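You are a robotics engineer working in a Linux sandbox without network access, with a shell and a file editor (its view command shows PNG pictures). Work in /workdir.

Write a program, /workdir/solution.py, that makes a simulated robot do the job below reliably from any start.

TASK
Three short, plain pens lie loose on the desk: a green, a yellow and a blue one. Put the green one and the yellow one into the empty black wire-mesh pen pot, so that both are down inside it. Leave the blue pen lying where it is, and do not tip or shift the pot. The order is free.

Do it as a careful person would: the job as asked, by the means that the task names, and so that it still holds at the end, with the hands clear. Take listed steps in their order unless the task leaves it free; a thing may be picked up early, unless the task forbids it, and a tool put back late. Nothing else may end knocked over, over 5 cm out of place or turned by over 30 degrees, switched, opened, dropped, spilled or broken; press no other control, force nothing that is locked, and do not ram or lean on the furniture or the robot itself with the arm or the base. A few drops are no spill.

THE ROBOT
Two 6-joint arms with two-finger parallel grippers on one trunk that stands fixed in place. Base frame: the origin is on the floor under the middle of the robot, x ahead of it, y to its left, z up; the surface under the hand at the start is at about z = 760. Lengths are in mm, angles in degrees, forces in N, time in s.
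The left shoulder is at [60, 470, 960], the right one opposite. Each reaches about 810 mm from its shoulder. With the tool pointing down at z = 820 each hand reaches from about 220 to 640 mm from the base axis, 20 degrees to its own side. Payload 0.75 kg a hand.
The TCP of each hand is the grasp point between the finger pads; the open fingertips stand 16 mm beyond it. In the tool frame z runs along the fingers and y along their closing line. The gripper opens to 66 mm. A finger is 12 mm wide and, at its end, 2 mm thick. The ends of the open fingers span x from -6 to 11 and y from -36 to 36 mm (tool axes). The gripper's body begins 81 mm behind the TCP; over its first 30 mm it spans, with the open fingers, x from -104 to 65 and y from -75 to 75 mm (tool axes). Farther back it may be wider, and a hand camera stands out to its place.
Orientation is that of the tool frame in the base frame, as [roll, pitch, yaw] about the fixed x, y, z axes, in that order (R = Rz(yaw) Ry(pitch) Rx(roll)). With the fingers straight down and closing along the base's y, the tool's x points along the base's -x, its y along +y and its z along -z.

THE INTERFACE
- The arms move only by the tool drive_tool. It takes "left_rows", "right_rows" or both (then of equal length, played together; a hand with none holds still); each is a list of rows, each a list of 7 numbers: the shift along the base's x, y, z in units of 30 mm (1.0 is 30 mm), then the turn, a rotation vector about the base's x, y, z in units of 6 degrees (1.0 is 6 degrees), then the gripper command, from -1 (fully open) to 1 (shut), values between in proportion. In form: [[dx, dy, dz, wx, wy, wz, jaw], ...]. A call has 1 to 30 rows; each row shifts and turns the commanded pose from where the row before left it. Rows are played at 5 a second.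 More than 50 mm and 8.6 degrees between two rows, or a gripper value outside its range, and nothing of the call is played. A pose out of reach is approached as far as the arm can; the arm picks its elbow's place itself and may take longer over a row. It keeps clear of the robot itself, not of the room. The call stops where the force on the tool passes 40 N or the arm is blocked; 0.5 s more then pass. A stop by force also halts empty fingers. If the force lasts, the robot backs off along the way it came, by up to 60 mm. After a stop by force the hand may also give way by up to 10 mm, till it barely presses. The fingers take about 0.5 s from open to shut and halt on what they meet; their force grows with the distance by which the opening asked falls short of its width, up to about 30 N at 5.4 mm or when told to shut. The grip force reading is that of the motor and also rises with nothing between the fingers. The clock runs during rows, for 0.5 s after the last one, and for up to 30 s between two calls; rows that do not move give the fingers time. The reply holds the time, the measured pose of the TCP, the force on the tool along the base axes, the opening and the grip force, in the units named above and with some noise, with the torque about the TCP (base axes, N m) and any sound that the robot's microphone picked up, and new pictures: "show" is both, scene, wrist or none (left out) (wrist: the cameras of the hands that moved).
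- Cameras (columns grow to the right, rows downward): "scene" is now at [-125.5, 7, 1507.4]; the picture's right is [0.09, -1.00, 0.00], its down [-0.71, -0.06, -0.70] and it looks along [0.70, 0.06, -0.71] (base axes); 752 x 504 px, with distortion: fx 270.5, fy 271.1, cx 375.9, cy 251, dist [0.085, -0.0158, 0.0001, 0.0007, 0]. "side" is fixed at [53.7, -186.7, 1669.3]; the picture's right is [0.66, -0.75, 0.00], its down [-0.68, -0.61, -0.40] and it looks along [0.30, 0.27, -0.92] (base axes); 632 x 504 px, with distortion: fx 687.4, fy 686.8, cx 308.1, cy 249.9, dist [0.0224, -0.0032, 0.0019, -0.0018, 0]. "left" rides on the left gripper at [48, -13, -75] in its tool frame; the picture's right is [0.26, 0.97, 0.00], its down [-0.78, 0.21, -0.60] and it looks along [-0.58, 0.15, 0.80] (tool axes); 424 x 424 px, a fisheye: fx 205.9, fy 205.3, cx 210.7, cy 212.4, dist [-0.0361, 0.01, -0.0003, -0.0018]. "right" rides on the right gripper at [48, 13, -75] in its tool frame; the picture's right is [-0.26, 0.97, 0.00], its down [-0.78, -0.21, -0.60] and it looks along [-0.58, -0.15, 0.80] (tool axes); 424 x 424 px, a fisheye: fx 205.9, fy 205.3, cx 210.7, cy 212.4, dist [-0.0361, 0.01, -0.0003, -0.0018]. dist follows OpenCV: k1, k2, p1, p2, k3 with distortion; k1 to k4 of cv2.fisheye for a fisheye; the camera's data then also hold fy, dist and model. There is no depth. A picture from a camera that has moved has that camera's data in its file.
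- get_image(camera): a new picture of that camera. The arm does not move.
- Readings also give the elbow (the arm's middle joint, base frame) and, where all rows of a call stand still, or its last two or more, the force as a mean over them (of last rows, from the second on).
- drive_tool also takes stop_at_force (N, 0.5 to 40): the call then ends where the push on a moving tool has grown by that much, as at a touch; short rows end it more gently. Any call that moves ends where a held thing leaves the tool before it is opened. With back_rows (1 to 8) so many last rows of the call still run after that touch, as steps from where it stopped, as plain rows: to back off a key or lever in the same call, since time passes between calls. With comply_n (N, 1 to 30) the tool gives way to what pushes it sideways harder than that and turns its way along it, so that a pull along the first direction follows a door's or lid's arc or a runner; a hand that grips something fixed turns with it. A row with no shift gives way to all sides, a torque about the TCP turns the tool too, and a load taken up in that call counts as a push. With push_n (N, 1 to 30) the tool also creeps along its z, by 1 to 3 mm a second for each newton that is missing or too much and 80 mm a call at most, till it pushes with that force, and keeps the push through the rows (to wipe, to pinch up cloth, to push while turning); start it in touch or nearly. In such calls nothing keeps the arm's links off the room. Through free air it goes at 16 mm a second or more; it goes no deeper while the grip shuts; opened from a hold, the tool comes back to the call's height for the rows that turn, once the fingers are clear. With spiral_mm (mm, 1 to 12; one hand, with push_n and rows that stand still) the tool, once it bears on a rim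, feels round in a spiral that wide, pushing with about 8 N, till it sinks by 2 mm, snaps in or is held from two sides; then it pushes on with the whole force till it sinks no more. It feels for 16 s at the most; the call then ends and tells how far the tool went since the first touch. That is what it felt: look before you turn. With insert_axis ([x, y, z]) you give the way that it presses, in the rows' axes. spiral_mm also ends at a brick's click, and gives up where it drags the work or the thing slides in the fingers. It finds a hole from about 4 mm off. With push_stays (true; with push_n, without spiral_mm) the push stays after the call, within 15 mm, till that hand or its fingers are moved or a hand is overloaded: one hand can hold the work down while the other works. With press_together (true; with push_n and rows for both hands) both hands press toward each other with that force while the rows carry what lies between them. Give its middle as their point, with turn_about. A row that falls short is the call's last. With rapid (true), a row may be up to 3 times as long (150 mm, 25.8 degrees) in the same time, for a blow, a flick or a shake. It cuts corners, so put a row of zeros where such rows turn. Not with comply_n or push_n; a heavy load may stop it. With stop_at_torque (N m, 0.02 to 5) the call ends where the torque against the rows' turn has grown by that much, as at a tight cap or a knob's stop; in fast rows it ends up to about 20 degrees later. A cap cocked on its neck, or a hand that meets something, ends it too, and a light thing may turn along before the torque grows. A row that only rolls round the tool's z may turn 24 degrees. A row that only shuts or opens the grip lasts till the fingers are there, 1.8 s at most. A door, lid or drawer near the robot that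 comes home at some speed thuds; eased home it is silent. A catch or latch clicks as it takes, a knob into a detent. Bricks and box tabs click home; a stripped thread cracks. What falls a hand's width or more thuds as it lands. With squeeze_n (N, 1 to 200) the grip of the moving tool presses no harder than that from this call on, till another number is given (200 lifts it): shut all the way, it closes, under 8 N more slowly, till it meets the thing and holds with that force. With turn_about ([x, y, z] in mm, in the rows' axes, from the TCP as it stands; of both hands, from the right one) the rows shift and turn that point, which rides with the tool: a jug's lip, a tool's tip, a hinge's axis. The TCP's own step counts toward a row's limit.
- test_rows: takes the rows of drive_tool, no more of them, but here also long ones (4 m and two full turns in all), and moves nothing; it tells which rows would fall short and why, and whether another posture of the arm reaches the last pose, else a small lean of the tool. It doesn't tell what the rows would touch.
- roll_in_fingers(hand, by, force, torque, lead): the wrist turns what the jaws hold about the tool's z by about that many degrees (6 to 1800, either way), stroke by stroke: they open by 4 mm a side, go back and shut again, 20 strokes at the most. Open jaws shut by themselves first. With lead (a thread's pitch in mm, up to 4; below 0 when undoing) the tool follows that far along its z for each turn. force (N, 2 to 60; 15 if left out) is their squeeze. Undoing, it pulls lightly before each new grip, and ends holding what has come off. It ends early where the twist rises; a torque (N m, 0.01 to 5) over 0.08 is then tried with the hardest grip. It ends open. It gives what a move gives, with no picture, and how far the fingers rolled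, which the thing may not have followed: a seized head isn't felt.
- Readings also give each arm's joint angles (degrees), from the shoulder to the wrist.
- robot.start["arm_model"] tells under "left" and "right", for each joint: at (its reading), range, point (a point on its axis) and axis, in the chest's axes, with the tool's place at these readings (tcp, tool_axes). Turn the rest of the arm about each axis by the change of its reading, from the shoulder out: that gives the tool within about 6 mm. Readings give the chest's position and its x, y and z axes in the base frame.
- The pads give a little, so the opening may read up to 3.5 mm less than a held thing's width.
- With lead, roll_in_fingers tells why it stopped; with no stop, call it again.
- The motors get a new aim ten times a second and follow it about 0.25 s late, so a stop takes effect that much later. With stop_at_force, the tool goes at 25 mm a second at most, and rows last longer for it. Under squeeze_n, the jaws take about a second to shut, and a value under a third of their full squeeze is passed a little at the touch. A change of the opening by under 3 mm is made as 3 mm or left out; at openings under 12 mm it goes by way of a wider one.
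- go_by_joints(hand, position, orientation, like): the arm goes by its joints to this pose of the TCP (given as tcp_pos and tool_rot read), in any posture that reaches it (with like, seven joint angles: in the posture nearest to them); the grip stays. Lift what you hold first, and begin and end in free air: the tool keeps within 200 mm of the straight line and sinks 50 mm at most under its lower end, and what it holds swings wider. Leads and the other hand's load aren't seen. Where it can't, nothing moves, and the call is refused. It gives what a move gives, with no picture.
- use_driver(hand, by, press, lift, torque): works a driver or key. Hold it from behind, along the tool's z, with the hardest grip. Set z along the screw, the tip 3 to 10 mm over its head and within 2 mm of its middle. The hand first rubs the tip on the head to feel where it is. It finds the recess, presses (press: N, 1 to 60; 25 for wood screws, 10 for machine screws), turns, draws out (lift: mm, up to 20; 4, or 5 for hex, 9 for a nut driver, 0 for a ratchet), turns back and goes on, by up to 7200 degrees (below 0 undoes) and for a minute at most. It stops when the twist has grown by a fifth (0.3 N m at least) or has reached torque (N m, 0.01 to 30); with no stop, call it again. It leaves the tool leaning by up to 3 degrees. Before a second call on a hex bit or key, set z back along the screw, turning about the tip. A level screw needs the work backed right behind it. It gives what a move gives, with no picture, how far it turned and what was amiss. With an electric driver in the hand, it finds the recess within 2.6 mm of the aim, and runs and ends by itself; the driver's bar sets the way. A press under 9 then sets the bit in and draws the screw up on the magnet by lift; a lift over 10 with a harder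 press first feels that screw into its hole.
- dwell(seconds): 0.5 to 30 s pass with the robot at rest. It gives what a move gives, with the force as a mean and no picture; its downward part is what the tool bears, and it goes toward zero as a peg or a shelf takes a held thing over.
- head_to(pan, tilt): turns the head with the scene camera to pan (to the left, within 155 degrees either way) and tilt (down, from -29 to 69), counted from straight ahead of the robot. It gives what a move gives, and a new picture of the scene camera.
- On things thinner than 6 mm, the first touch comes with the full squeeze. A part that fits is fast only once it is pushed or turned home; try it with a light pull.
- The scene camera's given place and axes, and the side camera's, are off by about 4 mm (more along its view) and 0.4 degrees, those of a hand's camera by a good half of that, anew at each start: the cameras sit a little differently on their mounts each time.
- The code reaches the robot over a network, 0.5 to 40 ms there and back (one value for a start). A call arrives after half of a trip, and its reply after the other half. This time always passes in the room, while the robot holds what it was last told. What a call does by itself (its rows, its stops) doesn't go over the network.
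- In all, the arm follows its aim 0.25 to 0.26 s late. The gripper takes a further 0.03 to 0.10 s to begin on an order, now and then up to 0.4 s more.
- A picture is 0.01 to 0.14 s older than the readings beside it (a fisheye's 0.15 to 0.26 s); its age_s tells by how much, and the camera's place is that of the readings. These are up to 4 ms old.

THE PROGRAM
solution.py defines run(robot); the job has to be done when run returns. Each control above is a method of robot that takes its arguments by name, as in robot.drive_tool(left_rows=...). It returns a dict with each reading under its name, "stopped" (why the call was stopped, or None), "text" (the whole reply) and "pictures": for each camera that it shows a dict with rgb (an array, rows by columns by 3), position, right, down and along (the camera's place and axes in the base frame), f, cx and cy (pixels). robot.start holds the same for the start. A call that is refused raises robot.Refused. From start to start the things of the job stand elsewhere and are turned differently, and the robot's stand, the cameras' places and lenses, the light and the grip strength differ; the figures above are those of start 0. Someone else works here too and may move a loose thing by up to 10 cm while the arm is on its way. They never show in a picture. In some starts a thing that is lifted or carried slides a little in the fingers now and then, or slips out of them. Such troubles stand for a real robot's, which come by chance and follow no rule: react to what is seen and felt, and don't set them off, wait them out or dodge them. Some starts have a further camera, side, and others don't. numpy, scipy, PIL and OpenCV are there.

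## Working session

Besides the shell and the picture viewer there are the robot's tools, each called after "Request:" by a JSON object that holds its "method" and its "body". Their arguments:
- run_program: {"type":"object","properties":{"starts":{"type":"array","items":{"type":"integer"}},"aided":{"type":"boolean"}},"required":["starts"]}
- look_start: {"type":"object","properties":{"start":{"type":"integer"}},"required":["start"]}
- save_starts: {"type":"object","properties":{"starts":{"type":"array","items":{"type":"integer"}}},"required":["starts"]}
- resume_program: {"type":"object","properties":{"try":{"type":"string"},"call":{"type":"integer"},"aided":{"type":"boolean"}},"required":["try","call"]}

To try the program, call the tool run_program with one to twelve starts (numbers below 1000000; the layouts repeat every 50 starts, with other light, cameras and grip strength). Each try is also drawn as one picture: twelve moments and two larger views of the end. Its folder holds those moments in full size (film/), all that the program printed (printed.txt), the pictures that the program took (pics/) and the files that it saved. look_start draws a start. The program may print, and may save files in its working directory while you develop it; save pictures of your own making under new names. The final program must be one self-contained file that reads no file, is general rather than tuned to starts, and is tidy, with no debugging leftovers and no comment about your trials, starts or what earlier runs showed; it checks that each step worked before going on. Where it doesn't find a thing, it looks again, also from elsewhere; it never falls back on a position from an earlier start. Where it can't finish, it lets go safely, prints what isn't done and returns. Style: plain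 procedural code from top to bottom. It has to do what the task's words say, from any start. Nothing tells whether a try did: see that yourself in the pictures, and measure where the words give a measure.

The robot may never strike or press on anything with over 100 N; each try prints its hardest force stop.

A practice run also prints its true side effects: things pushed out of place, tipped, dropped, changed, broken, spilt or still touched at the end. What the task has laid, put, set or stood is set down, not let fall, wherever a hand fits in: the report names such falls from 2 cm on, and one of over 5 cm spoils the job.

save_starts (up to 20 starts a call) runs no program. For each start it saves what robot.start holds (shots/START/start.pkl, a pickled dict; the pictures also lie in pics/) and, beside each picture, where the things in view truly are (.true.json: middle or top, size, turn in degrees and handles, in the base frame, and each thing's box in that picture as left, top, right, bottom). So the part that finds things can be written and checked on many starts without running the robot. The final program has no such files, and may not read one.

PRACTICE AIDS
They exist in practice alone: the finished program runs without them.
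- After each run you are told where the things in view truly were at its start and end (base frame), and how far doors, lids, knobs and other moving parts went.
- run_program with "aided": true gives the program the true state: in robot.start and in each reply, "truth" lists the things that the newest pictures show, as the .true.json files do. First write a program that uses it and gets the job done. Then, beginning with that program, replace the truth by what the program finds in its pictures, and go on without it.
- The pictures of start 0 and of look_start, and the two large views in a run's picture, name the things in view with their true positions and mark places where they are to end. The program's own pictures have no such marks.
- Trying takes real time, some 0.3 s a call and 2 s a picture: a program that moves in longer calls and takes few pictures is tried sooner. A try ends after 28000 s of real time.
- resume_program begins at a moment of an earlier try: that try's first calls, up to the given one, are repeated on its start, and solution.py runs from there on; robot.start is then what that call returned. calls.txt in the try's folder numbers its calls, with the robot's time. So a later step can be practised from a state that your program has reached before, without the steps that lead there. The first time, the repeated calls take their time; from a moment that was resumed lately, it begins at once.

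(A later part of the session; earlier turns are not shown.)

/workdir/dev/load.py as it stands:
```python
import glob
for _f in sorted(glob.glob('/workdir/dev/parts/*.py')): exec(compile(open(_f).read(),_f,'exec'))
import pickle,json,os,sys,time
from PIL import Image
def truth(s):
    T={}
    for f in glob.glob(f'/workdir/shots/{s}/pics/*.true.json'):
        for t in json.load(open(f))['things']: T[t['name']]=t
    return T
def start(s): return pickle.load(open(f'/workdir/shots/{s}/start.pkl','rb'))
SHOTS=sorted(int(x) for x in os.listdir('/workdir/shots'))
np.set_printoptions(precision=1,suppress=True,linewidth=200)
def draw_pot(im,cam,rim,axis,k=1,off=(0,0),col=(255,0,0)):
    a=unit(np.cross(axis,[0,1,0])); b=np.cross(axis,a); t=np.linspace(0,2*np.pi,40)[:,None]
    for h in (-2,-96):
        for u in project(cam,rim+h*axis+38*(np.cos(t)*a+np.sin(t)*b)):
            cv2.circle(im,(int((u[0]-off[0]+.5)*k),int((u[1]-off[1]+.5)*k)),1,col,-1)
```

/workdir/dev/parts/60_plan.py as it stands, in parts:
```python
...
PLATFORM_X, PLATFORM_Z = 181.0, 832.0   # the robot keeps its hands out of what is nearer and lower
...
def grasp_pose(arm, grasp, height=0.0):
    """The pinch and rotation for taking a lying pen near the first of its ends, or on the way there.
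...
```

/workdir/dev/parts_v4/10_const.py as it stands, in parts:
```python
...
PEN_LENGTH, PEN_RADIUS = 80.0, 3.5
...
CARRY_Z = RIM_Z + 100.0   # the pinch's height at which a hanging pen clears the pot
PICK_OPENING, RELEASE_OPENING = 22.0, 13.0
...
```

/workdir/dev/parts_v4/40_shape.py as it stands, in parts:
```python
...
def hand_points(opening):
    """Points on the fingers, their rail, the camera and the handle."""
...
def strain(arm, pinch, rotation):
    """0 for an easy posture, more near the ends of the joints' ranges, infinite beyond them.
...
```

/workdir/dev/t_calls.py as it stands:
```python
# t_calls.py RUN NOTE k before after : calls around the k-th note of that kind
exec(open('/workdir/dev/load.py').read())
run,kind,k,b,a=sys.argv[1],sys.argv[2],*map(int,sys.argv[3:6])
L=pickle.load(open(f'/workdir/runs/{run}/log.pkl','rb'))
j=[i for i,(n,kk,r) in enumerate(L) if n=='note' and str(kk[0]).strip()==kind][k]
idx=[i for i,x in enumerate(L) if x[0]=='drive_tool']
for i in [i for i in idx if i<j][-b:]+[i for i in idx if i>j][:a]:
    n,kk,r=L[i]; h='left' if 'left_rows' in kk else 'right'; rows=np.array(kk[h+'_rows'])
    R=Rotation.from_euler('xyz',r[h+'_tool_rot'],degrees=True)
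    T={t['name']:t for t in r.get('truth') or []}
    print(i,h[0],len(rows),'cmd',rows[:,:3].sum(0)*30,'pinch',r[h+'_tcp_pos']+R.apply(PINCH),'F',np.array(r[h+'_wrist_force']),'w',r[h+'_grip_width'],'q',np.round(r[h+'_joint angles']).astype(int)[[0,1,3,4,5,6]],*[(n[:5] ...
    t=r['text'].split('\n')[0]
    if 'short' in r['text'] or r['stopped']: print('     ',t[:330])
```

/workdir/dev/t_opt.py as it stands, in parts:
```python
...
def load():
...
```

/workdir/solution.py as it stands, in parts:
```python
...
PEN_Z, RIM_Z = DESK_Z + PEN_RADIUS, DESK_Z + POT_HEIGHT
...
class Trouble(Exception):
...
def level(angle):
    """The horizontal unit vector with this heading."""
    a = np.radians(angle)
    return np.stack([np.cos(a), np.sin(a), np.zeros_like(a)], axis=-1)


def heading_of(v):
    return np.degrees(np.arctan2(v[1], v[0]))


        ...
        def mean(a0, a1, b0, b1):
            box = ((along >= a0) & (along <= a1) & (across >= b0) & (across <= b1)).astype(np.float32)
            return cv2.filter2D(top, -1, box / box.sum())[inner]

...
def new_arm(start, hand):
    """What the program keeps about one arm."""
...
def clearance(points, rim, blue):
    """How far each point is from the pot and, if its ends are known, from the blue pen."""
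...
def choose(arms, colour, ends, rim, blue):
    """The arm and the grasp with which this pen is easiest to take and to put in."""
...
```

Request:
{"method": "run_program", "body": {"starts": [2,52,202,67,252,117,113], "aided": true}}

```text
start 2: the program ran to its end; ended at 202 s after 108 calls; force stops 0; side effects: none; picture: runs/028_start2/film.png
truly, at the start (base frame, mm): green mini pen middle [450.0, -120.0, 763.0], turned -70.0 degrees; pen pot middle [387.0, 57.0, 809.0], turned 92.0 degrees; yellow mini pen middle [450.0, 120.0, 763.0], turned -110.0 degrees; blue mini pen middle [450.0, 220.0, 763.0], turned -110.0 degrees; paste brush middle [373.0, 400.0, 765.0], turned -90.0 degrees; floral pocket mirror middle [591.0, -145.0, 765.0], turned -130.0 degrees; cream note card middle [590.0, 190.0, 761.0], turned -90.0 degrees; lemon print bag clip lever middle [627.0, -268.0, 781.0], turned to -0.0 degrees (shut 0.0, open 20.0); lemon print bag clip middle [630.0, -267.0, 775.0], turned -69.0 degrees; order pad middle [635.0, 40.0, 764.0], turned -86.0 degrees; ink pad lid middle [584.0, 380.0, 775.0], turned to -0.0 degrees (shut 0.0, open 178.0); ink pad middle [584.0, 380.0, 767.0], turned -90.0 degrees; paper flower middle [640.0, 285.0, 760.0], turned -80.0 degrees; pink flower magnet middle [688.0, -202.0, 783.0], turned -90.0 degrees
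truly, at the end (base frame, mm): green mini pen middle [387.0, 57.0, 783.0], turned 172.0 degrees; pen pot middle [387.0, 57.0, 809.0], turned 92.0 degrees; yellow mini pen middle [380.0, 55.0, 785.0], turned 31.0 degrees; paste brush middle [373.0, 400.0, 765.0], turned -90.0 degrees; blue mini pen middle [450.0, 220.0, 763.0], turned -110.0 degrees; ink pad lid middle [584.0, 380.0, 775.0], turned to -0.0 degrees (shut 0.0, open 178.0); ink pad middle [584.0, 380.0, 767.0], turned -90.0 degrees; long marker cap middle [621.0, -368.0, 775.0], turned 83.0 degrees; lemon print bag clip lever middle [627.0, -268.0, 781.0], turned to -0.0 degrees (shut 0.0, open 20.0); grey floral bag clip lever middle [620.0, -232.0, 781.0], turned to -0.0 degrees (shut 0.0, open 20.0); lemon print bag clip middle [630.0, -267.0, 775.0], turned -69.0 degrees; rubber stamp middle [600.0, 490.0, 799.0], turned -90.0 degrees; cream note card middle [590.0, 190.0, 761.0], turned -90.0 degrees; floral pocket mirror middle [591.0, -145.0, 765.0], turned -130.0 degrees; lilac crystal pen middle [655.0, -352.0, 774.0], turned 85.0 degrees; paper flower middle [640.0, 285.0, 760.0], turned -80.0 degrees
truly, parts that move: lemon print bag clip lever turns from 0 (shut) to 20 (open) degrees: -0 at the start, -0 to -0 on the way, -0 at the end; ink pad lid turns from 0 (shut) to 178 (open) degrees: -0 at the start, -0 to -0 on the way, -0 at the end; grey floral bag clip lever turns from 0 (shut) to 20 (open) degrees: -0 at the start, -0 to -0 on the way, -0 at the end; correction tape supply reel turns from 0 (shut) to 360 (open) degrees: -0 at the start, -0 to -0 on the way, -0 at the end; top left drawer cabinet drawer slides from 0 (shut) to 315 (open) mm: 0 at the start, 0 to 0 on the way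, 0 at the end
Done: the green and the yellow pen are in the pot.

start 52: the program ran to its end; ended at 272 s after 146 calls; force stops 0; side effects: none; picture: runs/028_start52/film.png
truly, at the start (base frame, mm): green mini pen middle [450.0, -120.0, 763.0], turned -70.0 degrees; pen pot middle [387.0, 57.0, 809.0], turned 92.0 degrees; yellow mini pen middle [450.0, 120.0, 763.0], turned -110.0 degrees; blue mini pen middle [450.0, 220.0, 763.0], turned -110.0 degrees; floral pocket mirror middle [591.0, -145.0, 765.0], turned -130.0 degrees; grey floral bag clip lever middle [620.0, -232.0, 781.0], turned to -0.0 degrees (shut 0.0, open 20.0); grey floral bag clip middle [622.0, -230.0, 775.0], turned -55.0 degrees; lemon print bag clip lever middle [627.0, -268.0, 781.0], turned to -0.0 degrees (shut 0.0, open 20.0); lemon print bag clip middle [630.0, -267.0, 775.0], turned -69.0 degrees; paste brush middle [373.0, 400.0, 765.0], turned -90.0 degrees; order pad middle [635.0, 40.0, 764.0], turned -86.0 degrees; pink flower magnet middle [688.0, -202.0, 783.0], turned -90.0 degrees; yellow flower magnet middle [686.0, -226.0, 783.0], turned -90.0 degrees; cream note card middle [590.0, 190.0, 761.0], turned -90.0 degrees
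truly, at the end (base frame, mm): green mini pen middle [390.0, 54.0, 785.0], turned -95.0 degrees; pen pot middle [387.0, 57.0, 809.0], turned 92.0 degrees; yellow mini pen middle [381.0, 55.0, 786.0], turned -48.0 degrees; paste brush middle [373.0, 400.0, 765.0], turned -90.0 degrees; blue mini pen middle [450.0, 220.0, 763.0], turned -110.0 degrees; ink pad lid middle [584.0, 380.0, 775.0], turned to -0.0 degrees (shut 0.0, open 178.0); ink pad middle [584.0, 380.0, 767.0], turned -90.0 degrees; long marker cap middle [621.0, -368.0, 775.0], turned 83.0 degrees; lemon print bag clip lever middle [627.0, -268.0, 781.0], turned to -0.0 degrees (shut 0.0, open 20.0); rubber stamp middle [600.0, 490.0, 799.0], turned -90.0 degrees; grey floral bag clip lever middle [620.0, -232.0, 781.0], turned to -0.0 degrees (shut 0.0, open 20.0); cream note card middle [590.0, 190.0, 761.0], turned -90.0 degrees; lemon print bag clip middle [630.0, -267.0, 775.0], turned -69.0 degrees; grey floral bag clip middle [622.0, -230.0, 775.0], turned -55.0 degrees; paper flower middle [640.0, 285.0, 760.0], turned -80.0 degrees; floral pocket mirror middle [591.0, -145.0, 765.0], turned -130.0 degrees
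truly, parts that move: grey floral bag clip lever turns from 0 (shut) to 20 (open) degrees: -0 at the start, -0 to -0 on the way, -0 at the end; lemon print bag clip lever turns from 0 (shut) to 20 (open) degrees: -0 at the start, -0 to -0 on the way, -0 at the end; ink pad lid turns from 0 (shut) to 178 (open) degrees: -0 at the start, -0 to -0 on the way, -0 at the end; top left drawer cabinet drawer slides from 0 (shut) to 315 (open) mm: 0 at the start, 0 to 0 on the way, 0 at the end
Looking again: the left arm stopped: stopped in row 6 (left hand): the held thing left the tool; the commanded pose is now the measured one.
Done: the green and the yellow pen are in the pot.

start 202: the program ran to its end; ended at 205 s after 111 calls; force stops 0; side effects: none; picture: runs/028_start202/film.png
truly, at the start (base frame, mm): green mini pen middle [450.0, -120.0, 763.0], turned -70.0 degrees; pen pot middle [387.0, 57.0, 809.0], turned 92.0 degrees; yellow mini pen middle [450.0, 120.0, 763.0], turned -110.0 degrees; blue mini pen middle [450.0, 220.0, 763.0], turned -110.0 degrees; paste brush middle [373.0, 400.0, 765.0], turned -90.0 degrees; floral pocket mirror middle [591.0, -145.0, 765.0], turned -130.0 degrees; cream note card middle [590.0, 190.0, 761.0], turned -90.0 degrees; grey floral bag clip lever middle [620.0, -232.0, 781.0], turned to -0.0 degrees (shut 0.0, open 20.0); grey floral bag clip middle [622.0, -230.0, 775.0], turned -55.0 degrees; lemon print bag clip lever middle [627.0, -268.0, 781.0], turned to -0.0 degrees (shut 0.0, open 20.0); order pad middle [635.0, 40.0, 764.0], turned -86.0 degrees; lemon print bag clip middle [630.0, -267.0, 775.0], turned -69.0 degrees; ink pad lid middle [584.0, 380.0, 775.0], turned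 to -0.0 degrees (shut 0.0, open 178.0); ink pad middle [584.0, 380.0, 767.0], turned -90.0 degrees; pink flower magnet middle [688.0, -202.0, 783.0], turned -90.0 degrees; paper flower middle [640.0, 285.0, 760.0], turned -80.0 degrees
truly, at the end (base frame, mm): green mini pen middle [398.0, 76.0, 803.0], turned 114.0 degrees; pen pot middle [387.0, 57.0, 809.0], turned 92.0 degrees; yellow mini pen middle [387.0, 57.0, 783.0], turned 47.0 degrees; paste brush middle [373.0, 400.0, 765.0], turned -90.0 degrees; blue mini pen middle [450.0, 220.0, 763.0], turned -110.0 degrees; ink pad lid middle [584.0, 380.0, 775.0], turned to -0.0 degrees (shut 0.0, open 178.0); ink pad middle [584.0, 380.0, 767.0], turned -90.0 degrees; long marker cap middle [621.0, -368.0, 775.0], turned 83.0 degrees; lemon print bag clip lever middle [627.0, -268.0, 781.0], turned to -0.0 degrees (shut 0.0, open 20.0); grey floral bag clip lever middle [620.0, -232.0, 781.0], turned to -0.0 degrees (shut 0.0, open 20.0); lemon print bag clip middle [630.0, -267.0, 775.0], turned -69.0 degrees; grey floral bag clip middle [622.0, -230.0, 775.0], turned -55.0 degrees; rubber stamp middle [600.0, 490.0, 799.0], turned -90.0 degrees; cream note card middle [590.0, 190.0, 761.0], turned -90.0 degrees; lilac crystal pen middle [655.0, -352.0, 774.0], turned 85.0 degrees; floral pocket mirror middle [591.0, -145.0, 765.0], turned -130.0 degrees
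truly, parts that move: grey floral bag clip lever turns from 0 (shut) to 20 (open) degrees: -0 at the start, -0 to -0 on the way, -0 at the end; lemon print bag clip lever turns from 0 (shut) to 20 (open) degrees: -0 at the start, -0 to -0 on the way, -0 at the end; ink pad lid turns from 0 (shut) to 178 (open) degrees: -0 at the start, -0 to -0 on the way, -0 at the end; top left drawer cabinet drawer slides from 0 (shut) to 315 (open) mm: 0 at the start, 0 to 0 on the way, 0 at the end
Done: the green and the yellow pen are in the pot.

start 67: the program ran to its end; ended at 277 s after 146 calls; force stops 0; side effects: none; picture: runs/028_start67/film.png
truly, at the start (base frame, mm): green mini pen middle [450.0, -70.0, 763.0], turned -70.0 degrees; pen pot middle [387.0, 5.0, 809.0], turned 21.0 degrees; yellow mini pen middle [450.0, 170.0, 763.0], turned -110.0 degrees; blue mini pen middle [450.0, 270.0, 763.0], turned -110.0 degrees; cream note card middle [590.0, 240.0, 761.0], turned -90.0 degrees; paste brush middle [373.0, 450.0, 765.0], turned -90.0 degrees; order pad middle [635.0, 90.0, 764.0], turned -86.0 degrees; ink pad lid middle [584.0, 430.0, 775.0], turned to -0.0 degrees (shut 0.0, open 178.0); paper flower middle [640.0, 335.0, 760.0], turned -80.0 degrees; ink pad middle [584.0, 430.0, 767.0], turned -90.0 degrees; green note card middle [690.0, 240.0, 761.0], turned -90.0 degrees; floral pocket mirror middle [591.0, -95.0, 765.0], turned -130.0 degrees
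truly, at the end (base frame, mm): green mini pen middle [403.0, 26.0, 804.0], turned 122.0 degrees; pen pot middle [387.0, 5.0, 809.0], turned 21.0 degrees; yellow mini pen middle [389.0, 6.0, 787.0], turned -156.0 degrees; paste brush middle [373.0, 450.0, 765.0], turned -90.0 degrees; blue mini pen middle [450.0, 270.0, 763.0], turned -110.0 degrees; ink pad lid middle [584.0, 430.0, 775.0], turned to -0.0 degrees (shut 0.0, open 178.0); ink pad middle [584.0, 430.0, 767.0], turned -90.0 degrees; cream note card middle [590.0, 240.0, 761.0], turned -90.0 degrees; long marker cap middle [621.0, -318.0, 775.0], turned 83.0 degrees; lemon print bag clip lever middle [627.0, -218.0, 781.0], turned to -0.0 degrees (shut 0.0, open 20.0); paper flower middle [640.0, 335.0, 760.0], turned -80.0 degrees; lemon print bag clip middle [630.0, -217.0, 775.0], turned -69.0 degrees; grey floral bag clip lever middle [620.0, -182.0, 781.0], turned to -0.0 degrees (shut 0.0, open 20.0); grey floral bag clip middle [622.0, -180.0, 775.0], turned -55.0 degrees; lilac crystal pen middle [655.0, -302.0, 774.0], turned 85.0 degrees; rubber stamp middle [600.0, 540.0, 799.0], turned -90.0 degrees
truly, parts that move: ink pad lid turns from 0 (shut) to 178 (open) degrees: -0 at the start, -0 to -0 on the way, -0 at the end; lemon print bag clip lever turns from 0 (shut) to 20 (open) degrees: -0 at the start, -0 to -0 on the way, -0 at the end; grey floral bag clip lever turns from 0 (shut) to 20 (open) degrees: -0 at the start, -0 to -0 on the way, -0 at the end; top left drawer cabinet drawer slides from 0 (shut) to 315 (open) mm: 0 at the start, 0 to 0 on the way, 0 at the end
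Looking again: the left arm stopped: stopped in row 18 (left hand): the held thing left the tool; the commanded pose is now the measured one.
Done: the green and the yellow pen are in the pot.

start 252: the program ran to its end; ended at 270 s after 146 calls; force stops 0; side effects: none; picture: runs/028_start252/film.png
truly, at the start (base frame, mm): green mini pen middle [450.0, -120.0, 763.0], turned -70.0 degrees; pen pot middle [387.0, 57.0, 809.0], turned 92.0 degrees; yellow mini pen middle [450.0, 120.0, 763.0], turned -110.0 degrees; blue mini pen middle [450.0, 220.0, 763.0], turned -110.0 degrees; paste brush middle [373.0, 400.0, 765.0], turned -90.0 degrees; cream note card middle [590.0, 190.0, 761.0], turned -90.0 degrees; order pad middle [635.0, 40.0, 764.0], turned -86.0 degrees; floral pocket mirror middle [591.0, -145.0, 765.0], turned -130.0 degrees; ink pad lid middle [584.0, 380.0, 775.0], turned to -0.0 degrees (shut 0.0, open 178.0); paper flower middle [640.0, 285.0, 760.0], turned -80.0 degrees; ink pad middle [584.0, 380.0, 767.0], turned -90.0 degrees
truly, at the end (base frame, mm): green mini pen middle [387.0, 56.0, 783.0], turned 162.0 degrees; pen pot middle [387.0, 57.0, 809.0], turned 92.0 degrees; yellow mini pen middle [380.0, 51.0, 786.0], turned 27.0 degrees; paste brush middle [373.0, 400.0, 765.0], turned -90.0 degrees; blue mini pen middle [450.0, 220.0, 763.0], turned -110.0 degrees; ink pad lid middle [584.0, 380.0, 775.0], turned to -0.0 degrees (shut 0.0, open 178.0); ink pad middle [584.0, 380.0, 767.0], turned -90.0 degrees; long marker cap middle [621.0, -368.0, 775.0], turned 83.0 degrees; lemon print bag clip lever middle [627.0, -268.0, 781.0], turned to -0.0 degrees (shut 0.0, open 20.0); rubber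 stamp middle [600.0, 490.0, 799.0], turned -90.0 degrees; grey floral bag clip lever middle [619.0, -232.0, 781.0], turned to -0.0 degrees (shut 0.0, open 20.0); cream note card middle [590.0, 190.0, 761.0], turned -90.0 degrees; lemon print bag clip middle [630.0, -267.0, 775.0], turned -69.0 degrees; grey floral bag clip middle [621.0, -230.0, 775.0], turned -55.0 degrees; paper flower middle [640.0, 285.0, 760.0], turned -80.0 degrees; lilac crystal pen middle [655.0, -352.0, 774.0], turned 85.0 degrees
truly, parts that move: ink pad lid turns from 0 (shut) to 178 (open) degrees: -0 at the start, -0 to -0 on the way, -0 at the end; lemon print bag clip lever turns from 0 (shut) to 20 (open) degrees: -0 at the start, -0 to -0 on the way, -0 at the end; grey floral bag clip lever turns from 0 (shut) to 20 (open) degrees: -0 at the start, -0 to -0 on the way, -0 at the end; correction tape supply reel turns from 0 (shut) to 360 (open) degrees: -0 at the start, -0 to -0 on the way, -0 at the end; top left drawer cabinet drawer slides from 0 (shut) to 315 (open) mm: 0 at the start, 0 to 0 on the way, 0 at the end
Looking again: the left arm stopped: stopped in row 3 (left hand): the held thing left the tool; the commanded pose is now the measured one.
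Done: the green and the yellow pen are in the pot.

start 117: the program ran to its end; ended at 212 s after 109 calls; force stops 0; side effects: none; picture: runs/028_start117/film.png
truly, at the start (base frame, mm): green mini pen middle [450.0, -70.0, 763.0], turned -70.0 degrees; pen pot middle [387.0, 5.0, 809.0], turned 21.0 degrees; yellow mini pen middle [450.0, 170.0, 763.0], turned -110.0 degrees; blue mini pen middle [450.0, 270.0, 763.0], turned -110.0 degrees; floral pocket mirror middle [591.0, -95.0, 765.0], turned -130.0 degrees; paste brush middle [373.0, 450.0, 765.0], turned -90.0 degrees; cream note card middle [590.0, 240.0, 761.0], turned -90.0 degrees; lemon print bag clip lever middle [627.0, -218.0, 781.0], turned to -0.0 degrees (shut 0.0, open 20.0); order pad middle [635.0, 90.0, 764.0], turned -86.0 degrees; yellow flower magnet middle [686.0, -176.0, 783.0], turned -90.0 degrees
truly, at the end (base frame, mm): green mini pen middle [388.0, 4.0, 785.0], turned 108.0 degrees; pen pot middle [387.0, 5.0, 809.0], turned 21.0 degrees; yellow mini pen middle [380.0, 0.0, 786.0], turned 33.0 degrees; paste brush middle [373.0, 450.0, 765.0], turned -90.0 degrees; blue mini pen middle [450.0, 270.0, 763.0], turned -110.0 degrees; ink pad lid middle [584.0, 430.0, 775.0], turned to -0.0 degrees (shut 0.0, open 178.0); ink pad middle [584.0, 430.0, 767.0], turned -90.0 degrees; cream note card middle [590.0, 240.0, 761.0], turned -90.0 degrees; lemon print bag clip lever middle [627.0, -218.0, 781.0], turned to -0.0 degrees (shut 0.0, open 20.0); grey floral bag clip lever middle [620.0, -182.0, 781.0], turned to -0.0 degrees (shut 0.0, open 20.0); paper flower middle [640.0, 335.0, 760.0], turned -80.0 degrees; lilac crystal pen middle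 [655.0, -302.0, 774.0], turned 85.0 degrees; white pencil middle [675.0, -313.0, 774.0], turned 83.0 degrees; rubber stamp middle [600.0, 540.0, 799.0], turned -90.0 degrees; teal highlighter middle [679.0, -270.0, 776.0], turned 82.0 degrees; floral click pen middle [666.0, -256.0, 774.0], turned 85.0 degrees
truly, parts that move: lemon print bag clip lever turns from 0 (shut) to 20 (open) degrees: -0 at the start, -0 to -0 on the way, -0 at the end; ink pad lid turns from 0 (shut) to 178 (open) degrees: -0 at the start, -0 to -0 on the way, -0 at the end; correction tape supply reel turns from 0 (shut) to 360 (open) degrees: -0 at the start, -0 to -0 on the way, -0 at the end; grey floral bag clip lever turns from 0 (shut) to 20 (open) degrees: -0 at the start, -0 to -0 on the way, -0 at the end; top left drawer cabinet drawer slides from 0 (shut) to 315 (open) mm: 0 at the start, 0 to 0 on the way, 0 at the end
Done: the green and the yellow pen are in the pot.

start 113: the program ran to its end; ended at 193 s after 106 calls; force stops 0; side effects: none; picture: runs/028_start113/film.png
truly, at the start (base frame, mm): green mini pen middle [400.0, -170.0, 763.0], turned -70.0 degrees; pen pot middle [320.0, -90.0, 809.0], turned 48.0 degrees; yellow mini pen middle [400.0, 70.0, 763.0], turned -110.0 degrees; blue mini pen middle [400.0, 170.0, 763.0], turned -110.0 degrees; cream note card middle [540.0, 140.0, 761.0], turned -90.0 degrees; order pad middle [585.0, -10.0, 764.0], turned -86.0 degrees; paste brush middle [323.0, 350.0, 765.0], turned -90.0 degrees; floral pocket mirror middle [541.0, -195.0, 765.0], turned -130.0 degrees; grey floral bag clip lever middle [569.0, -282.0, 781.0], turned to -0.0 degrees (shut 0.0, open 20.0)
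truly, at the end (base frame, mm): green mini pen middle [320.0, -91.0, 783.0], turned 172.0 degrees; pen pot middle [320.0, -90.0, 809.0], turned 48.0 degrees; yellow mini pen middle [313.0, -93.0, 787.0], turned 34.0 degrees; paste brush middle [323.0, 350.0, 765.0], turned -90.0 degrees; blue mini pen middle [400.0, 170.0, 763.0], turned -110.0 degrees; ink pad lid middle [534.0, 330.0, 775.0], turned to -0.0 degrees (shut 0.0, open 178.0); ink pad middle [534.0, 330.0, 767.0], turned -90.0 degrees; lemon print bag clip lever middle [577.0, -318.0, 781.0], turned to -0.0 degrees (shut 0.0, open 20.0); rubber stamp middle [550.0, 440.0, 799.0], turned -90.0 degrees; long marker cap middle [571.0, -418.0, 775.0], turned 83.0 degrees; floral pocket mirror middle [541.0, -195.0, 765.0], turned -130.0 degrees; lilac crystal pen middle [605.0, -402.0, 774.0], turned 85.0 degrees; teal highlighter middle [629.0, -371.0, 776.0], turned 82.0 degrees; floral click pen middle [616.0, -356.0, 774.0], turned 85.0 degrees; paper flower middle [590.0, 235.0, 760.0], turned -80.0 degrees; white pencil middle [625.0, -413.0, 774.0], turned 83.0 degrees
truly, parts that move: grey floral bag clip lever turns from 0 (shut) to 20 (open) degrees: -0 at the start, -0 to -0 on the way, -0 at the end; ink pad lid turns from 0 (shut) to 178 (open) degrees: -0 at the start, -0 to -0 on the way, -0 at the end; lemon print bag clip lever turns from 0 (shut) to 20 (open) degrees: -0 at the start, -0 to -0 on the way, -0 at the end; correction tape supply reel turns from 0 (shut) to 360 (open) degrees: -0 at the start, -0 to -0 on the way, -0 at the end
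Done: the green and the yellow pen are in the pot.
```

```bash
cd /workdir; for s in runs/028_*; do echo == $s; grep "again\|grip\|STOP\|TROUB\|shut\|tip" $s/notes.txt | cut -c1-150 | uniq -w 8; done
```

```text
== runs/028_start113
again inset=6.0 tilt=26.0 yaw=30.0 roll=8.0 cost=20.9 gap=18.87 colour=green
   grip 5.1 32.8
shut [-0.6 -1.   1.8] 6.0 5.1 (1.0 -2.3 3.3)
   tip 0.35 63.0
again inset=9.0 tilt=38.0 yaw=0.0 roll=0.0 cost=0.01 gap=17.67 colour=yellow
   grip 5.1 33.6
shut [ 1.8 -3.3  3. ] 9.0 5.1 (-1.7 5.0 2.5)
   tip 0.61 51.0
== runs/028_start117
again inset=7.0 tilt=38.0 yaw=20.0 roll=-8.0 cost=19.29 gap=12.23 colour=green
   grip 5.2 33.8
shut [2.2 3.1 2.6] 7.0 5.2 (-1.9 -2.2 2.1)
   tip 0.39 50.0
again inset=8.0 tilt=38.0 yaw=10.0 roll=0.0 cost=2.15 gap=62.82 colour=yellow
   grip 5.2 33.2
shut [ 1.5 -4.   1.3] 8.0 5.2 (-1.4 3.0 1.8)
   tip 0.57 48.0
== runs/028_start2
again inset=9.0 tilt=38.0 yaw=0.0 roll=0.0 cost=0.18 gap=62.25 colour=green
   grip 5.2 33.2
shut [ 2.5  4.8 -0.7] 9.0 5.2 (-2.1 -3.4 5.8)
   tip 0.39 46.0
again inset=6.0 tilt=32.0 yaw=-30.0 roll=-8.0 cost=25.32 gap=14.04 colour=yellow
STOPPED stopped in row 2 (left hand): the held thing left the tool; the commanded pose is now the measured one
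   grip 5.2 33.5
shut [ 3.6 -4.2  3.3] 6.0 5.2 (-0.9 -0.2 -0.6)
   tip 0.58 52.0
== runs/028_start202
again inset=9.0 tilt=38.0 yaw=0.0 roll=0.0 cost=0.29 gap=63.47 colour=green
   grip 5.3 31.5
shut [ 3.1  2.8 -0.4] 9.0 5.3 (-1.8 -4.8 4.2)
   tip 0.41 38.0
again inset=6.0 tilt=32.0 yaw=-30.0 roll=-8.0 cost=25.19 gap=14.74 colour=yellow
   grip 6.6 3.7
shut [ 2.7 -2.7  1.8] 6.0 5.3 (-0.5 0.8 3.9)
   tip 0.58 48.0
== runs/028_start252
again inset=9.0 tilt=38.0 yaw=0.0 roll=0.0 cost=0.24 gap=62.81 colour=green
   grip 5.3 32.7
shut [2.6 5.4 0.2] 9.0 5.3 (-1.2 -2.2 4.3)
   tip 0.4 47.0
again inset=6.0 tilt=32.0 yaw=-30.0 roll=-8.0 cost=27.85 gap=13.24 colour=yellow
STOPPED stopped in row 4 (left hand): the held thing left the tool; the commanded pose is now the measured one
   grip 4.1 33.0
shut [ 3.7 -4.7  4.1] 6.0 4.1 (-2.1 1.5 0.1)
STOPPED stopped in row 3 (left hand): the held thing left the tool; the commanded pose is now the measured one
TROUBLE the left arm stopped: stopped in row 3 (left hand): the held thing left the tool; the commanded pose is now the measured one
again inset=8.0 tilt=38.0 yaw=-10.0 roll=-8.0 cost=6.46 gap=19.21 colour=yellow
   grip 5.1 33.0
shut [ 1.3 -2.5 -2. ] 8.0 5.1 (-2.8 3.0 4.5)
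   tip 0.6 45.0
== runs/028_start52
again inset=9.0 tilt=38.0 yaw=0.0 roll=0.0 cost=0.24 gap=62.91 colour=green
   grip 5.3 33.3
shut [ 3.5  2.4 -0.9] 9.0 5.3 (-4.3 -6.4 4.9)
   tip 0.39 48.0
again inset=6.0 tilt=32.0 yaw=-30.0 roll=-8.0 cost=25.0 gap=15.44 colour=yellow
   grip 5.3 33.1
shut [ 1.4 -2.6  2. ] 6.0 5.3 (0.5 0.9 1.2)
STOPPED stopped in row 6 (left hand): the held thing left the tool; the commanded pose is now the measured one
TROUBLE the left arm stopped: stopped in row 6 (left hand): the held thing left the tool; the commanded pose is now the measured one
again inset=9.0 tilt=38.0 yaw=0.0 roll=-8.0 cost=6.22 gap=24.4 colour=yellow
   grip 5.0 32.8
shut [ 0.7 -5.1 -2.2] 9.0 5.0 (-1.7 2.6 3.6)
   tip 0.58 42.0
== runs/028_start67
again inset=7.0 tilt=38.0 yaw=20.0 roll=-8.0 cost=17.85 gap=13.24 colour=green
   grip 5.2 30.2
shut [1.9 1.8 2.1] 7.0 5.2 (-3.9 -5.9 5.2)
   tip 0.44 27.0
again inset=8.0 tilt=38.0 yaw=10.0 roll=0.0 cost=2.15 gap=62.05 colour=yellow
   grip 5.5 30.0
shut [ 3.3 -1.8  1.3] 8.0 5.5 (-0.1 0.5 2.5)
STOPPED stopped in row 18 (left hand): the held thing left the tool; the commanded pose is now the measured one
TROUBLE the left arm stopped: stopped in row 18 (left hand): the held thing left the tool; the commanded pose is now the measured one
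again inset=9.0 tilt=38.0 yaw=0.0 roll=0.0 cost=5.85 gap=60.55 colour=yellow
   grip 5.2 29.9
shut [ 0.3 -3.8 -2.3] 13.0 5.2 (0.9 -0.3 3.4)
   tip 0.66 48.0
```

```bash
cd /workdir; python3 dev/t_calls.py 028_start52 TROUBLE 0 10 1 yellow | cut -c1-190; echo; python3 dev/t_calls.py 028_start252 TROUBLE 0 9 1 yellow | cut -c1-190; echo; python3 dev/t_calls.py 028_start67 TROUBLE 0 5 2 yellow | cut -c1-190; grep -n "tip\|put\|offset\|release" runs/028_start67/notes.txt | head -12
```

```text
149 l 3 cmd [-0.6 -0.6 -3. ] pinch [414.4 129.3 765.9] F [-5.9  6.5  9. ] w 21.8 q [ 39  31 114  74  11  99] ('pen p', [387.0, 57.0, 809.0], 760.0) ('yello', [450.0, 120.0, 763.0], 760.0)
151 l 3 cmd [-0.6 -0.6 -3. ] pinch [415.3 128.5 765.4] F [-7.6  9.2 13.1] w 21.8 q [ 39  31 114  76  11  97] ('pen p', [387.0, 57.0, 809.0], 760.0) ('yello', [450.0, 120.0, 763.0], 760.0)
153 l 3 cmd [-0.6 -0.6 -3. ] pinch [416.6 127.1 765.2] F [-2.9  5.8 10.7] w 21.8 q [ 39  31 114  81  11  92] ('pen p', [387.0, 57.0, 809.0], 760.0) ('yello', [450.0, 120.0, 763.0], 760.0)
155 l 1 cmd [0.  0.  6.6] pinch [416.5 127.2 765.6] F [2.  0.6 1.2] w 22.1 q [ 39  31 114  77  11  96] ('pen p', [387.0, 57.0, 809.0], 760.0) ('yello', [450.0, 120.0, 763.0], 760.0)
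157 l 4 cmd [0. 0. 0.] pinch [416.  127.4 765.4] F [ 2.6 -1.9  1.7] w 17.1 q [ 39  31 114  77  11  96] ('pen p', [387.0, 57.0, 809.0], 760.0) ('yello', [450.0, 120.0, 763.0], 760.0)
158 l 4 cmd [0. 0. 0.] pinch [415.3 127.5 765. ] F [-0.8 -0.7  2.5] w 14.0 q [ 39  31 114  77  11  96] ('pen p', [387.0, 57.0, 809.0], 760.0) ('yello', [449.0, 118.0, 763.0], 759.0)
159 l 4 cmd [0. 0. 0.] pinch [414.8 127.5 764.8] F [-2.   2.7  4.2] w 10.1 q [ 40  31 114  74  11  99] ('pen p', [387.0, 57.0, 809.0], 760.0) ('yello', [448.0, 115.0, 763.0], 759.0)
160 l 4 cmd [0. 0. 0.] pinch [414.1 126.9 765.2] F [-2.5  1.6  3.4] w 6.2 q [ 40  31 114  74  11  99] ('pen p', [387.0, 57.0, 809.0], 760.0) ('yello', [440.0, 105.0, 763.0], 759.0)
161 l 4 cmd [0. 0. 0.] pinch [414.3 126.2 765.5] F [0.5 0.9 1.2] w 5.3 q [ 40  31 114  76  11  97] ('pen p', [387.0, 57.0, 809.0], 760.0) ('yello', [441.0, 104.0, 764.0], 759.0)
164 l 6 cmd [ 1.3 -2.1 42.2] pinch [410.2 129.4 789.6] F [ 1.4 -1.8  1.5] w 0.0 q [ 39  27 114  56  13 117] ('pen p', [387.0, 57.0, 809.0], 760.0) ('yello', [431.0, 111.0, 763.0], 759.0)
      time: 162.0
167 l 4 cmd [0. 0. 0.] pinch [410.1 129.4 789.5] F [ 0.5 -1.   1.2] w 0.0 q [ 39  27 114  56  13 117] ('pen p', [387.0, 57.0, 809.0], 760.0) ('yello', [431.0, 111.0, 763.0], 759.0)

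153 l 3 cmd [-0.6 -0.6 -3. ] pinch [416.  125.6 764.8] F [-12.6  11.1  13.4] w 21.8 q [ 39  31 114  82  11  91] ('pen p', [387.0, 57.0, 809.0], 760.0) ('yello', [450.0, 120.0, 763.0], 760.0)
155 l 1 cmd [0.  0.  5.7] pinch [416.2 125.5 765.2] F [-0.1  0.9  3.5] w 21.9 q [ 39  31 114  79  11  94] ('pen p', [387.0, 57.0, 809.0], 760.0) ('yello', [450.0, 120.0, 763.0], 760.0)
157 l 4 cmd [0. 0. 0.] pinch [415.4 125.  765.1] F [ 0.4 -0.1  1.5] w 16.8 q [ 39  31 114  79  11  94] ('pen p', [387.0, 57.0, 809.0], 760.0) ('yello', [449.0, 118.0, 763.0], 759.0)
158 l 4 cmd [0. 0. 0.] pinch [415.5 124.3 765.4] F [ 3.2 -1.4  3.1] w 13.9 q [ 39  31 114  81  11  92] ('pen p', [387.0, 57.0, 809.0], 760.0) ('yello', [449.0, 118.0, 763.0], 759.0)
159 l 4 cmd [0. 0. 0.] pinch [415.3 124.4 765.2] F [ 0.1 -0.7  3.1] w 10.0 q [ 39  31 114  81  11  93] ('pen p', [387.0, 57.0, 809.0], 760.0) ('yello', [448.0, 116.0, 763.0], 759.0)
160 l 4 cmd [0. 0. 0.] pinch [416.  123.1 767.2] F [ 0.9 -1.9 -0.4] w 7.1 q [ 40  31 113  81  11  93] ('pen p', [387.0, 57.0, 809.0], 760.0) ('yello', [441.0, 104.0, 763.0], 759.0)
      time: 155.4
162 l 4 cmd [0. 0. 0.] pinch [416.2 123.1 767.2] F [ 0.3 -2.1  0.3] w 7.1 q [ 40  31 113  81  11  93] ('pen p', [387.0, 57.0, 809.0], 760.0) ('yello', [441.0, 104.0, 763.0], 759.0)
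163 l 4 cmd [0. 0. 0.] pinch [416.1 123.  767.6] F [-2.1  1.5  0.1] w 4.1 q [ 40  31 113  78  11  96] ('pen p', [387.0, 57.0, 809.0], 760.0) ('yello', [440.0, 104.0, 763.0], 758.0)
166 l 6 cmd [ 0.8 -2.4 37.1] pinch [415.  123.4 780.9] F [ 0.8 -1.   0.2] w 0.0 q [ 40  29 114  70  12 103] ('pen p', [387.0, 57.0, 809.0], 760.0) ('yello', [441.0, 105.0, 763.0], 759.0)
      time: 159.8
169 l 4 cmd [0. 0. 0.] pinch [415.  123.4 780.9] F [ 1.2 -0.9  0. ] w 0.0 q [ 40  29 114  70  12 103] ('pen p', [387.0, 57.0, 809.0], 760.0) ('yello', [441.0, 105.0, 763.0], 759.0)

158 l 4 cmd [0. 0. 0.] pinch [418.5 169.8 764.9] F [-2.4  1.6  3.7] w 6.9 q [  50   30  120 -100   23  -50] ('pen p', [387.0, 5.0, 809.0], 760.0) ('yello', [452.0, 175.0, 763.0], 760.0)
159 l 4 cmd [0. 0. 0.] pinch [418.5 169.8 764.8] F [-0.1  0.5  2.5] w 5.5 q [  50   30  120 -100   23  -50] ('pen p', [387.0, 5.0, 809.0], 760.0) ('yello', [451.0, 174.0, 763.0], 760.0)
162 l 6 cmd [-0.6 -0.7 39.3] pinch [416.9 171.  792.2] F [  6.8 -10.2  -9.8] w 5.5 q [ 50  26 120 -88  23 -63] ('pen p', [387.0, 5.0, 809.0], 760.0) ('yello', [449.0, 176.0, 791.0], 787.0)
163 l 9 cmd [  0.9  -0.3 169.1] pinch [418.4 167.6 956.2] F [-0.6  0.  -9.2] w 5.2 q [  50    5  111  -40   37 -117] ('pen p', [387.0, 5.0, 809.0], 760.0) ('yello', [448.0, 169.0, 951.0], 94
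164 l 30 cmd [ -36.4 -124.9    7.9] pinch [395.6  95.5 968.6] F [ 1.3 -1.5  0.1] w 0.0 q [ 55  14  92 -20  53 -49] ('pen p', [387.0, 5.0, 809.0], 760.0) ('yello', [381.0, 91.0, 763.0], 759.0
      time: 177.4
167 l 4 cmd [0. 0. 0.] pinch [395.6  95.5 968.6] F [ 1.9 -2.   0.1] w 0.0 q [ 55  14  92 -20  53 -49] ('pen p', [387.0, 5.0, 809.0], 760.0) ('yello', [381.0, 91.0, 763.0], 759.0)
168 l 4 cmd [0. 0. 0.] pinch [396.1  95.8 968.6] F [ 2.1 -3.4  3.1] w 13.0 q [ 55  14  92 -20  53 -49] ('pen p', [387.0, 5.0, 809.0], 760.0) ('yello', [381.0, 91.0, 763.0], 759.0)
31:   tip 0.44 27.0
33:release heading=-124.77 tilt=25.0 fall=4.0 cost=4.0
35:put 95.0 [388.1   1.2 860.9]
36:   tip 0.44 27.0
37:   offset [ 13.1  18.9 -20. ] 4.0
39:put 55.0 [385.4   1.5 860.7]
40:   tip 0.46 27.0
41:   offset [ 13.1  18.9 -20. ] 4.0
43:put 22.0 [385.7   2.3 860.1]
106:   tip 0.66 48.0
108:release heading=124.84 tilt=15.0 fall=12.11 cost=12.63
110:put 95.0 [386.    5.2 863.1]
```

```bash
cd /workdir; nproc; cat > dev/t_mc.py <<'E'
import sys,pickle,numpy as np,itertools
from multiprocessing import Pool
src=open('/workdir/solution.py').read().split('# ---- development logging')[0]
def note(*a): pass
exec(src)
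L=pickle.load(open('/workdir/runs/027_start2/log.pkl','rb')); start=L[0][2]
arms=[new_arm(start,h) for h in('left','right')]
pen=lambda x,y,a: np.array([x,y,PEN_Z])+np.array([-38,38])[:,None]*level(a)
def case(i):
    r=np.random.default_rng(i)
    while True:
        oy=r.choice([-50,0,50]); px=r.choice([400,450])
        rim=np.array([r.uniform(318,453),oy+r.uniform(-70,70),RIM_Z])
        blue=pen(px,oy+220,-20.)
        c=rim+r.uniform(45,170)*level(r.uniform(0,360))
        e=pen(c[0],c[1],r.uniform(0,360))
        pts=np.linspace(*e,17)
        if clearance(pts,rim,blue).min()>4.5 and 230<pts[:,0].min() and pts[:,0].max()<px+90: return e,rim,blue
def one(i):
    e,rim,blue=case(i)
    try: arm,g=choose(arms,'green',e,rim,blue); return i,e,rim,blue,arm['hand'],g
    except Trouble: return i,e,rim,blue,None,None
if __name__=='__main__':
    with Pool() as p: R=p.map(one,range(int(sys.argv[1])))
    pickle.dump(R,open('/workdir/dev/mc.pkl','wb'))
    bad=[x for x in R if x[4] is None]
    print(len(bad),'of',len(R),'infeasible; skewed',sum(abs(x[5]['yaw'])>15 for x in R if x[4]),'gap<8',sum(x[5]['gap']<8 for x in R if x[4]))
    import cv2
    im=np.full((900,900,3),255,np.uint8); P=lambda p:(int(450-2*p[1]),int(450-2*p[0]))
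    cv2.circle(im,(450,450),80,(0,0,0),2)
    for i,e,rim,blue,h,g in R:
        if h is None: cv2.line(im,P(e[0]-rim),P(e[1]-rim),(0,0,255),2)
        elif abs(g['yaw'])>15: cv2.line(im,P(e[0]-rim),P(e[1]-rim),(255,160,0),1)
    cv2.imwrite('/workdir/v/a.png',im)
    for i,e,rim,blue,h,g in bad[:25]: print(i,'pot',rim[:2].round(),'pen',e.mean(0)[:2].round(),round(heading_of(e[1]-e[0])%180),'gap',clearance(np.linspace(*e,17),rim,None).min().round(),'blue',clearance(np.linspace(*e,17),rim+999,blue).min().round())
E
time python3 dev/t_mc.py 300
```

```text
2
37 of 300 infeasible; skewed 82 gap<8 20
11 pot [385. -36.] pen [414.   3.] 154 gap 8.0 blue 144.0
13 pot [433.  94.] pen [502. 130.] 161 gap 19.0 blue 113.0
16 pot [376. -57.] pen [ 312. -118.] 8 gap 22.0 blue 344.0
19 pot [401.  80.] pen [289. 130.] 159 gap 45.0 blue 166.0
22 pot [ 431. -113.] pen [ 342. -184.] 18 gap 40.0 blue 343.0
24 pot [373.  10.] pen [273. -32.] 25 gap 30.0 blue 250.0
28 pot [437.  37.] pen [484.  52.] 119 gap 8.0 blue 119.0
29 pot [386.  53.] pen [440. 109.] 7 gap 14.0 blue 143.0
31 pot [327.  24.] pen [281. -69.] 14 gap 45.0 blue 305.0
36 pot [372.  55.] pen [333. -32.] 4 gap 44.0 blue 242.0
40 pot [412.  62.] pen [392.  13.] 152 gap 12.0 blue 205.0
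42 pot [377.   0.] pen [487.  74.] 171 gap 67.0 blue 78.0
61 pot [422.  24.] pen [300.  78.] 179 gap 60.0 blue 152.0
65 pot [388. -68.] pen [457. -94.] 34 gap 20.0 blue 232.0
74 pot [388. -25.] pen [270. -76.] 9 gap 52.0 blue 271.0
76 pot [449. -89.] pen [482.  -6.] 20 gap 29.0 blue 150.0
80 pot [357. -33.] pen [278. -53.] 30 gap 7.0 blue 237.0
82 pot [433.  10.] pen [293. 101.] 158 gap 90.0 blue 210.0
114 pot [387.  55.] pen [419. 105.] 4 gap 7.0 blue 98.0
120 pot [368.  17.] pen [491.  43.] 170 gap 51.0 blue 108.0
148 pot [392. -17.] pen [295.  68.] 160 gap 54.0 blue 150.0
153 pot [391.  -4.] pen [279.  98.] 162 gap 79.0 blue 217.0
154 pot [407. -91.] pen [ 465. -130.] 28 gap 22.0 blue 266.0
159 pot [396.  31.] pen [477.  26.] 138 gap 17.0 blue 206.0
180 pot [408. -43.] pen [439.  21.] 10 gap 18.0 blue 126.0
real	1m0.355s
user	1m54.009s
sys	0m1.539s
```

View /workdir/v/a.png

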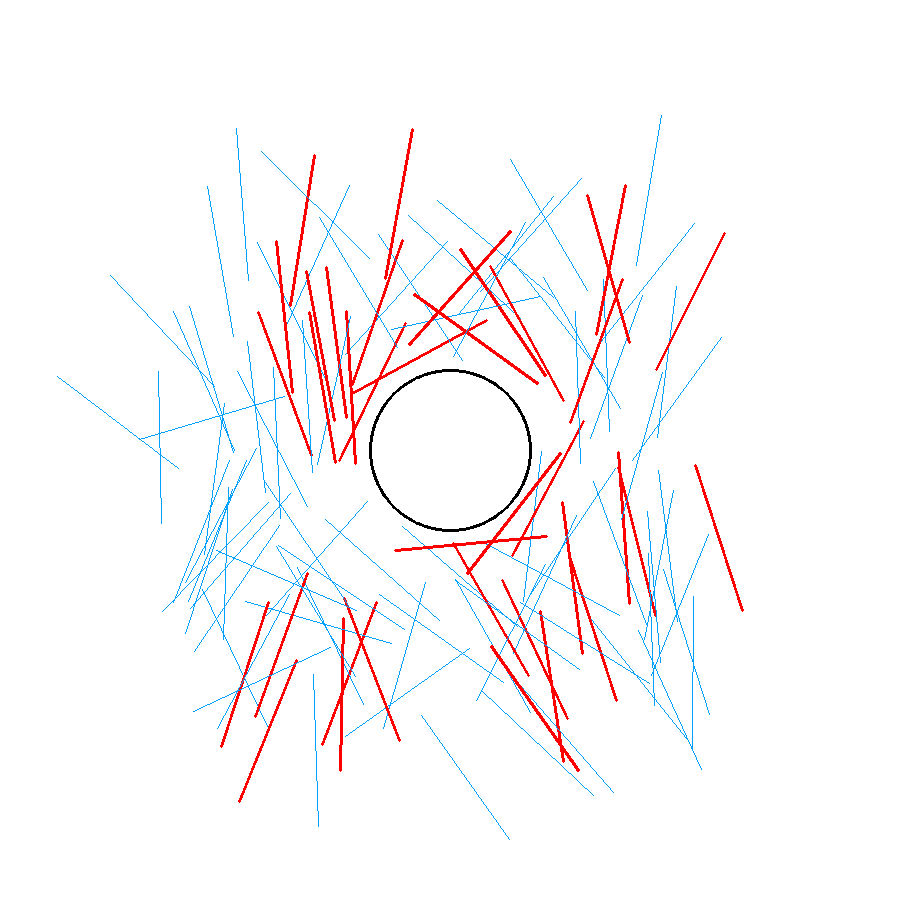

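```bash
cd /workdir; cat > dev/t_mc2.py <<'E'
exec(open('/workdir/dev/t_mc.py').read().split("if __name__")[0])
body=hand_points(PICK_OPENING); doubt=0.05*np.linalg.norm(body,axis=1)
def feas(arm,ends,rim,blue,tilt,yaw,roll,inset):
    grasp = {"ends": ends, "inset": inset, "tilt": tilt, "yaw": yaw, "roll": roll}
    way = np.array([grasp_pose(arm, grasp, height)[0] for height in (-6.0, 20.0, 40.0, 60.0, 90.0, 200.0)])
    pinch, rotation = grasp_pose(arm, grasp)
    st=max(strain(arm, place, rotation) for place in (way[0], *way[4:], np.r_[pinch[:2], CARRY_Z]))
    if st==np.inf: return -99
    points = way[:-1, None] + rotation.apply(body)
    gap = min(np.min(clearance(part, rim, blue) - doubt) for part in points)
    if yaw:
        swept = level(heading_of(ends[1] - ends[0]) + np.linspace(0.0, yaw, 4)[1:])
        tips = np.vstack([pinch + reach * swept for reach in np.linspace(-inset,78-inset,6)])
        gap = min(gap, clearance(tips, rim, blue).min() - PEN_RADIUS)
    low=points[points[..., 2] < PLATFORM_Z, 0]
    return min(gap, low.min() - PLATFORM_X)
def two(x):
    i,e,rim,blue,h,g=x; out={}
    for arm,k in itertools.product(arms,(1,-1)):
        for tilt,yaw,roll,inset in itertools.product((38,32,26,20,10,0,-10,-20,-30),(0,-10,10,-30,30),(0,-8,8),(9,38,66)):
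            if abs(yaw)>10 and abs(tilt)>20: continue
            gp=feas(arm,e[::k],rim,blue,tilt,yaw,roll,inset)
            if gp>3: out[arm['hand'],k,tilt,yaw,roll,inset]=gp
    return out
if __name__=='__main__':
    R=[x for x in pickle.load(open('/workdir/dev/mc.pkl','rb')) if x[4] is None or abs(x[5]['yaw'])>15]
    with Pool() as p: O=p.map(two,R)
    pickle.dump((R,O),open('/workdir/dev/mc2.pkl','wb'))
    for name,f in (('end square',lambda k:k[5]==9 and abs(k[3])<=10),('end any yaw',lambda k:k[5]==9),('any inset square',lambda k:abs(k[3])<=10),('all',lambda k:True)):
        for lab,sel in (('infeasible',lambda x:x[4] is None),('skewed',lambda x:x[4] is not None)):
            G=np.array([max([v for k,v in o.items() if f(k)],default=-1) for x,o in zip(R,O) if sel(x)])
            print(name,lab,len(G),'gap>3',(G>3).sum(),'gap>10',(G>10).sum())
E
time python3 dev/t_mc2.py
```

```text
end square infeasible 37 gap>3 19 gap>10 17
end square skewed 82 gap>3 68 gap>10 61
end any yaw infeasible 37 gap>3 20 gap>10 18
end any yaw skewed 82 gap>3 73 gap>10 67
any inset square infeasible 37 gap>3 21 gap>10 18
any inset square skewed 82 gap>3 72 gap>10 64
all infeasible 37 gap>3 23 gap>10 19
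all skewed 82 gap>3 76 gap>10 70
real	1m4.206s
user	2m6.090s
sys	0m0.069s
```

```bash
cd /workdir; cat > dev/t_moved.py <<'E'
import glob,pickle,numpy as np,os
seen=set(); lay={}
for run in sorted(glob.glob('/workdir/runs/0*')):
    if not os.path.exists(run+'/log.pkl'): continue
    try: L=pickle.load(open(run+'/log.pkl','rb'))
    except Exception: continue
    st=int(run.split('start')[-1].split('_')[0]); T={}; got=False
    for i,(n,k,r) in enumerate(L):
        if n=='note' or not r: continue
        for t in r.get('truth') or []:
            got=True; c=np.array(t['centre']); p=T.get(t['name'])
            if p is None and t['name'] in('pen pot','green mini pen'): lay.setdefault(st%50,{})[t['name']]=c[:2]
            if p is not None and np.linalg.norm(c-p)>12 and abs(c[2]-p[2])<2:
                d=min(np.linalg.norm(np.array(r[h+'_tcp_pos'])-c) for h in('left','right'))
                if d>90 and (c[2]<770 or 'mini' not in t['name']): print(run[-12:],i,t['name'],p,c,round(d))
            T[t['name']]=c
    if got: seen.add(st)
print(len(seen),sorted(seen))
for k in sorted(lay):
    g=lay[k].get('green mini pen'); p=lay[k].get('pen pot')
    if g is not None and p is not None: print(k,g+[0,120],p-g-[0,120],end=' | ')
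E
python3 dev/t_moved.py
```

```text
Traceback (most recent call last):
  File "/workdir/dev/t_moved.py", line 8, in <module>
    for i,(n,k,r) in enumerate(L):
          ^^^^^^^
ValueError: not enough values to unpack (expected 3, got 2)
```

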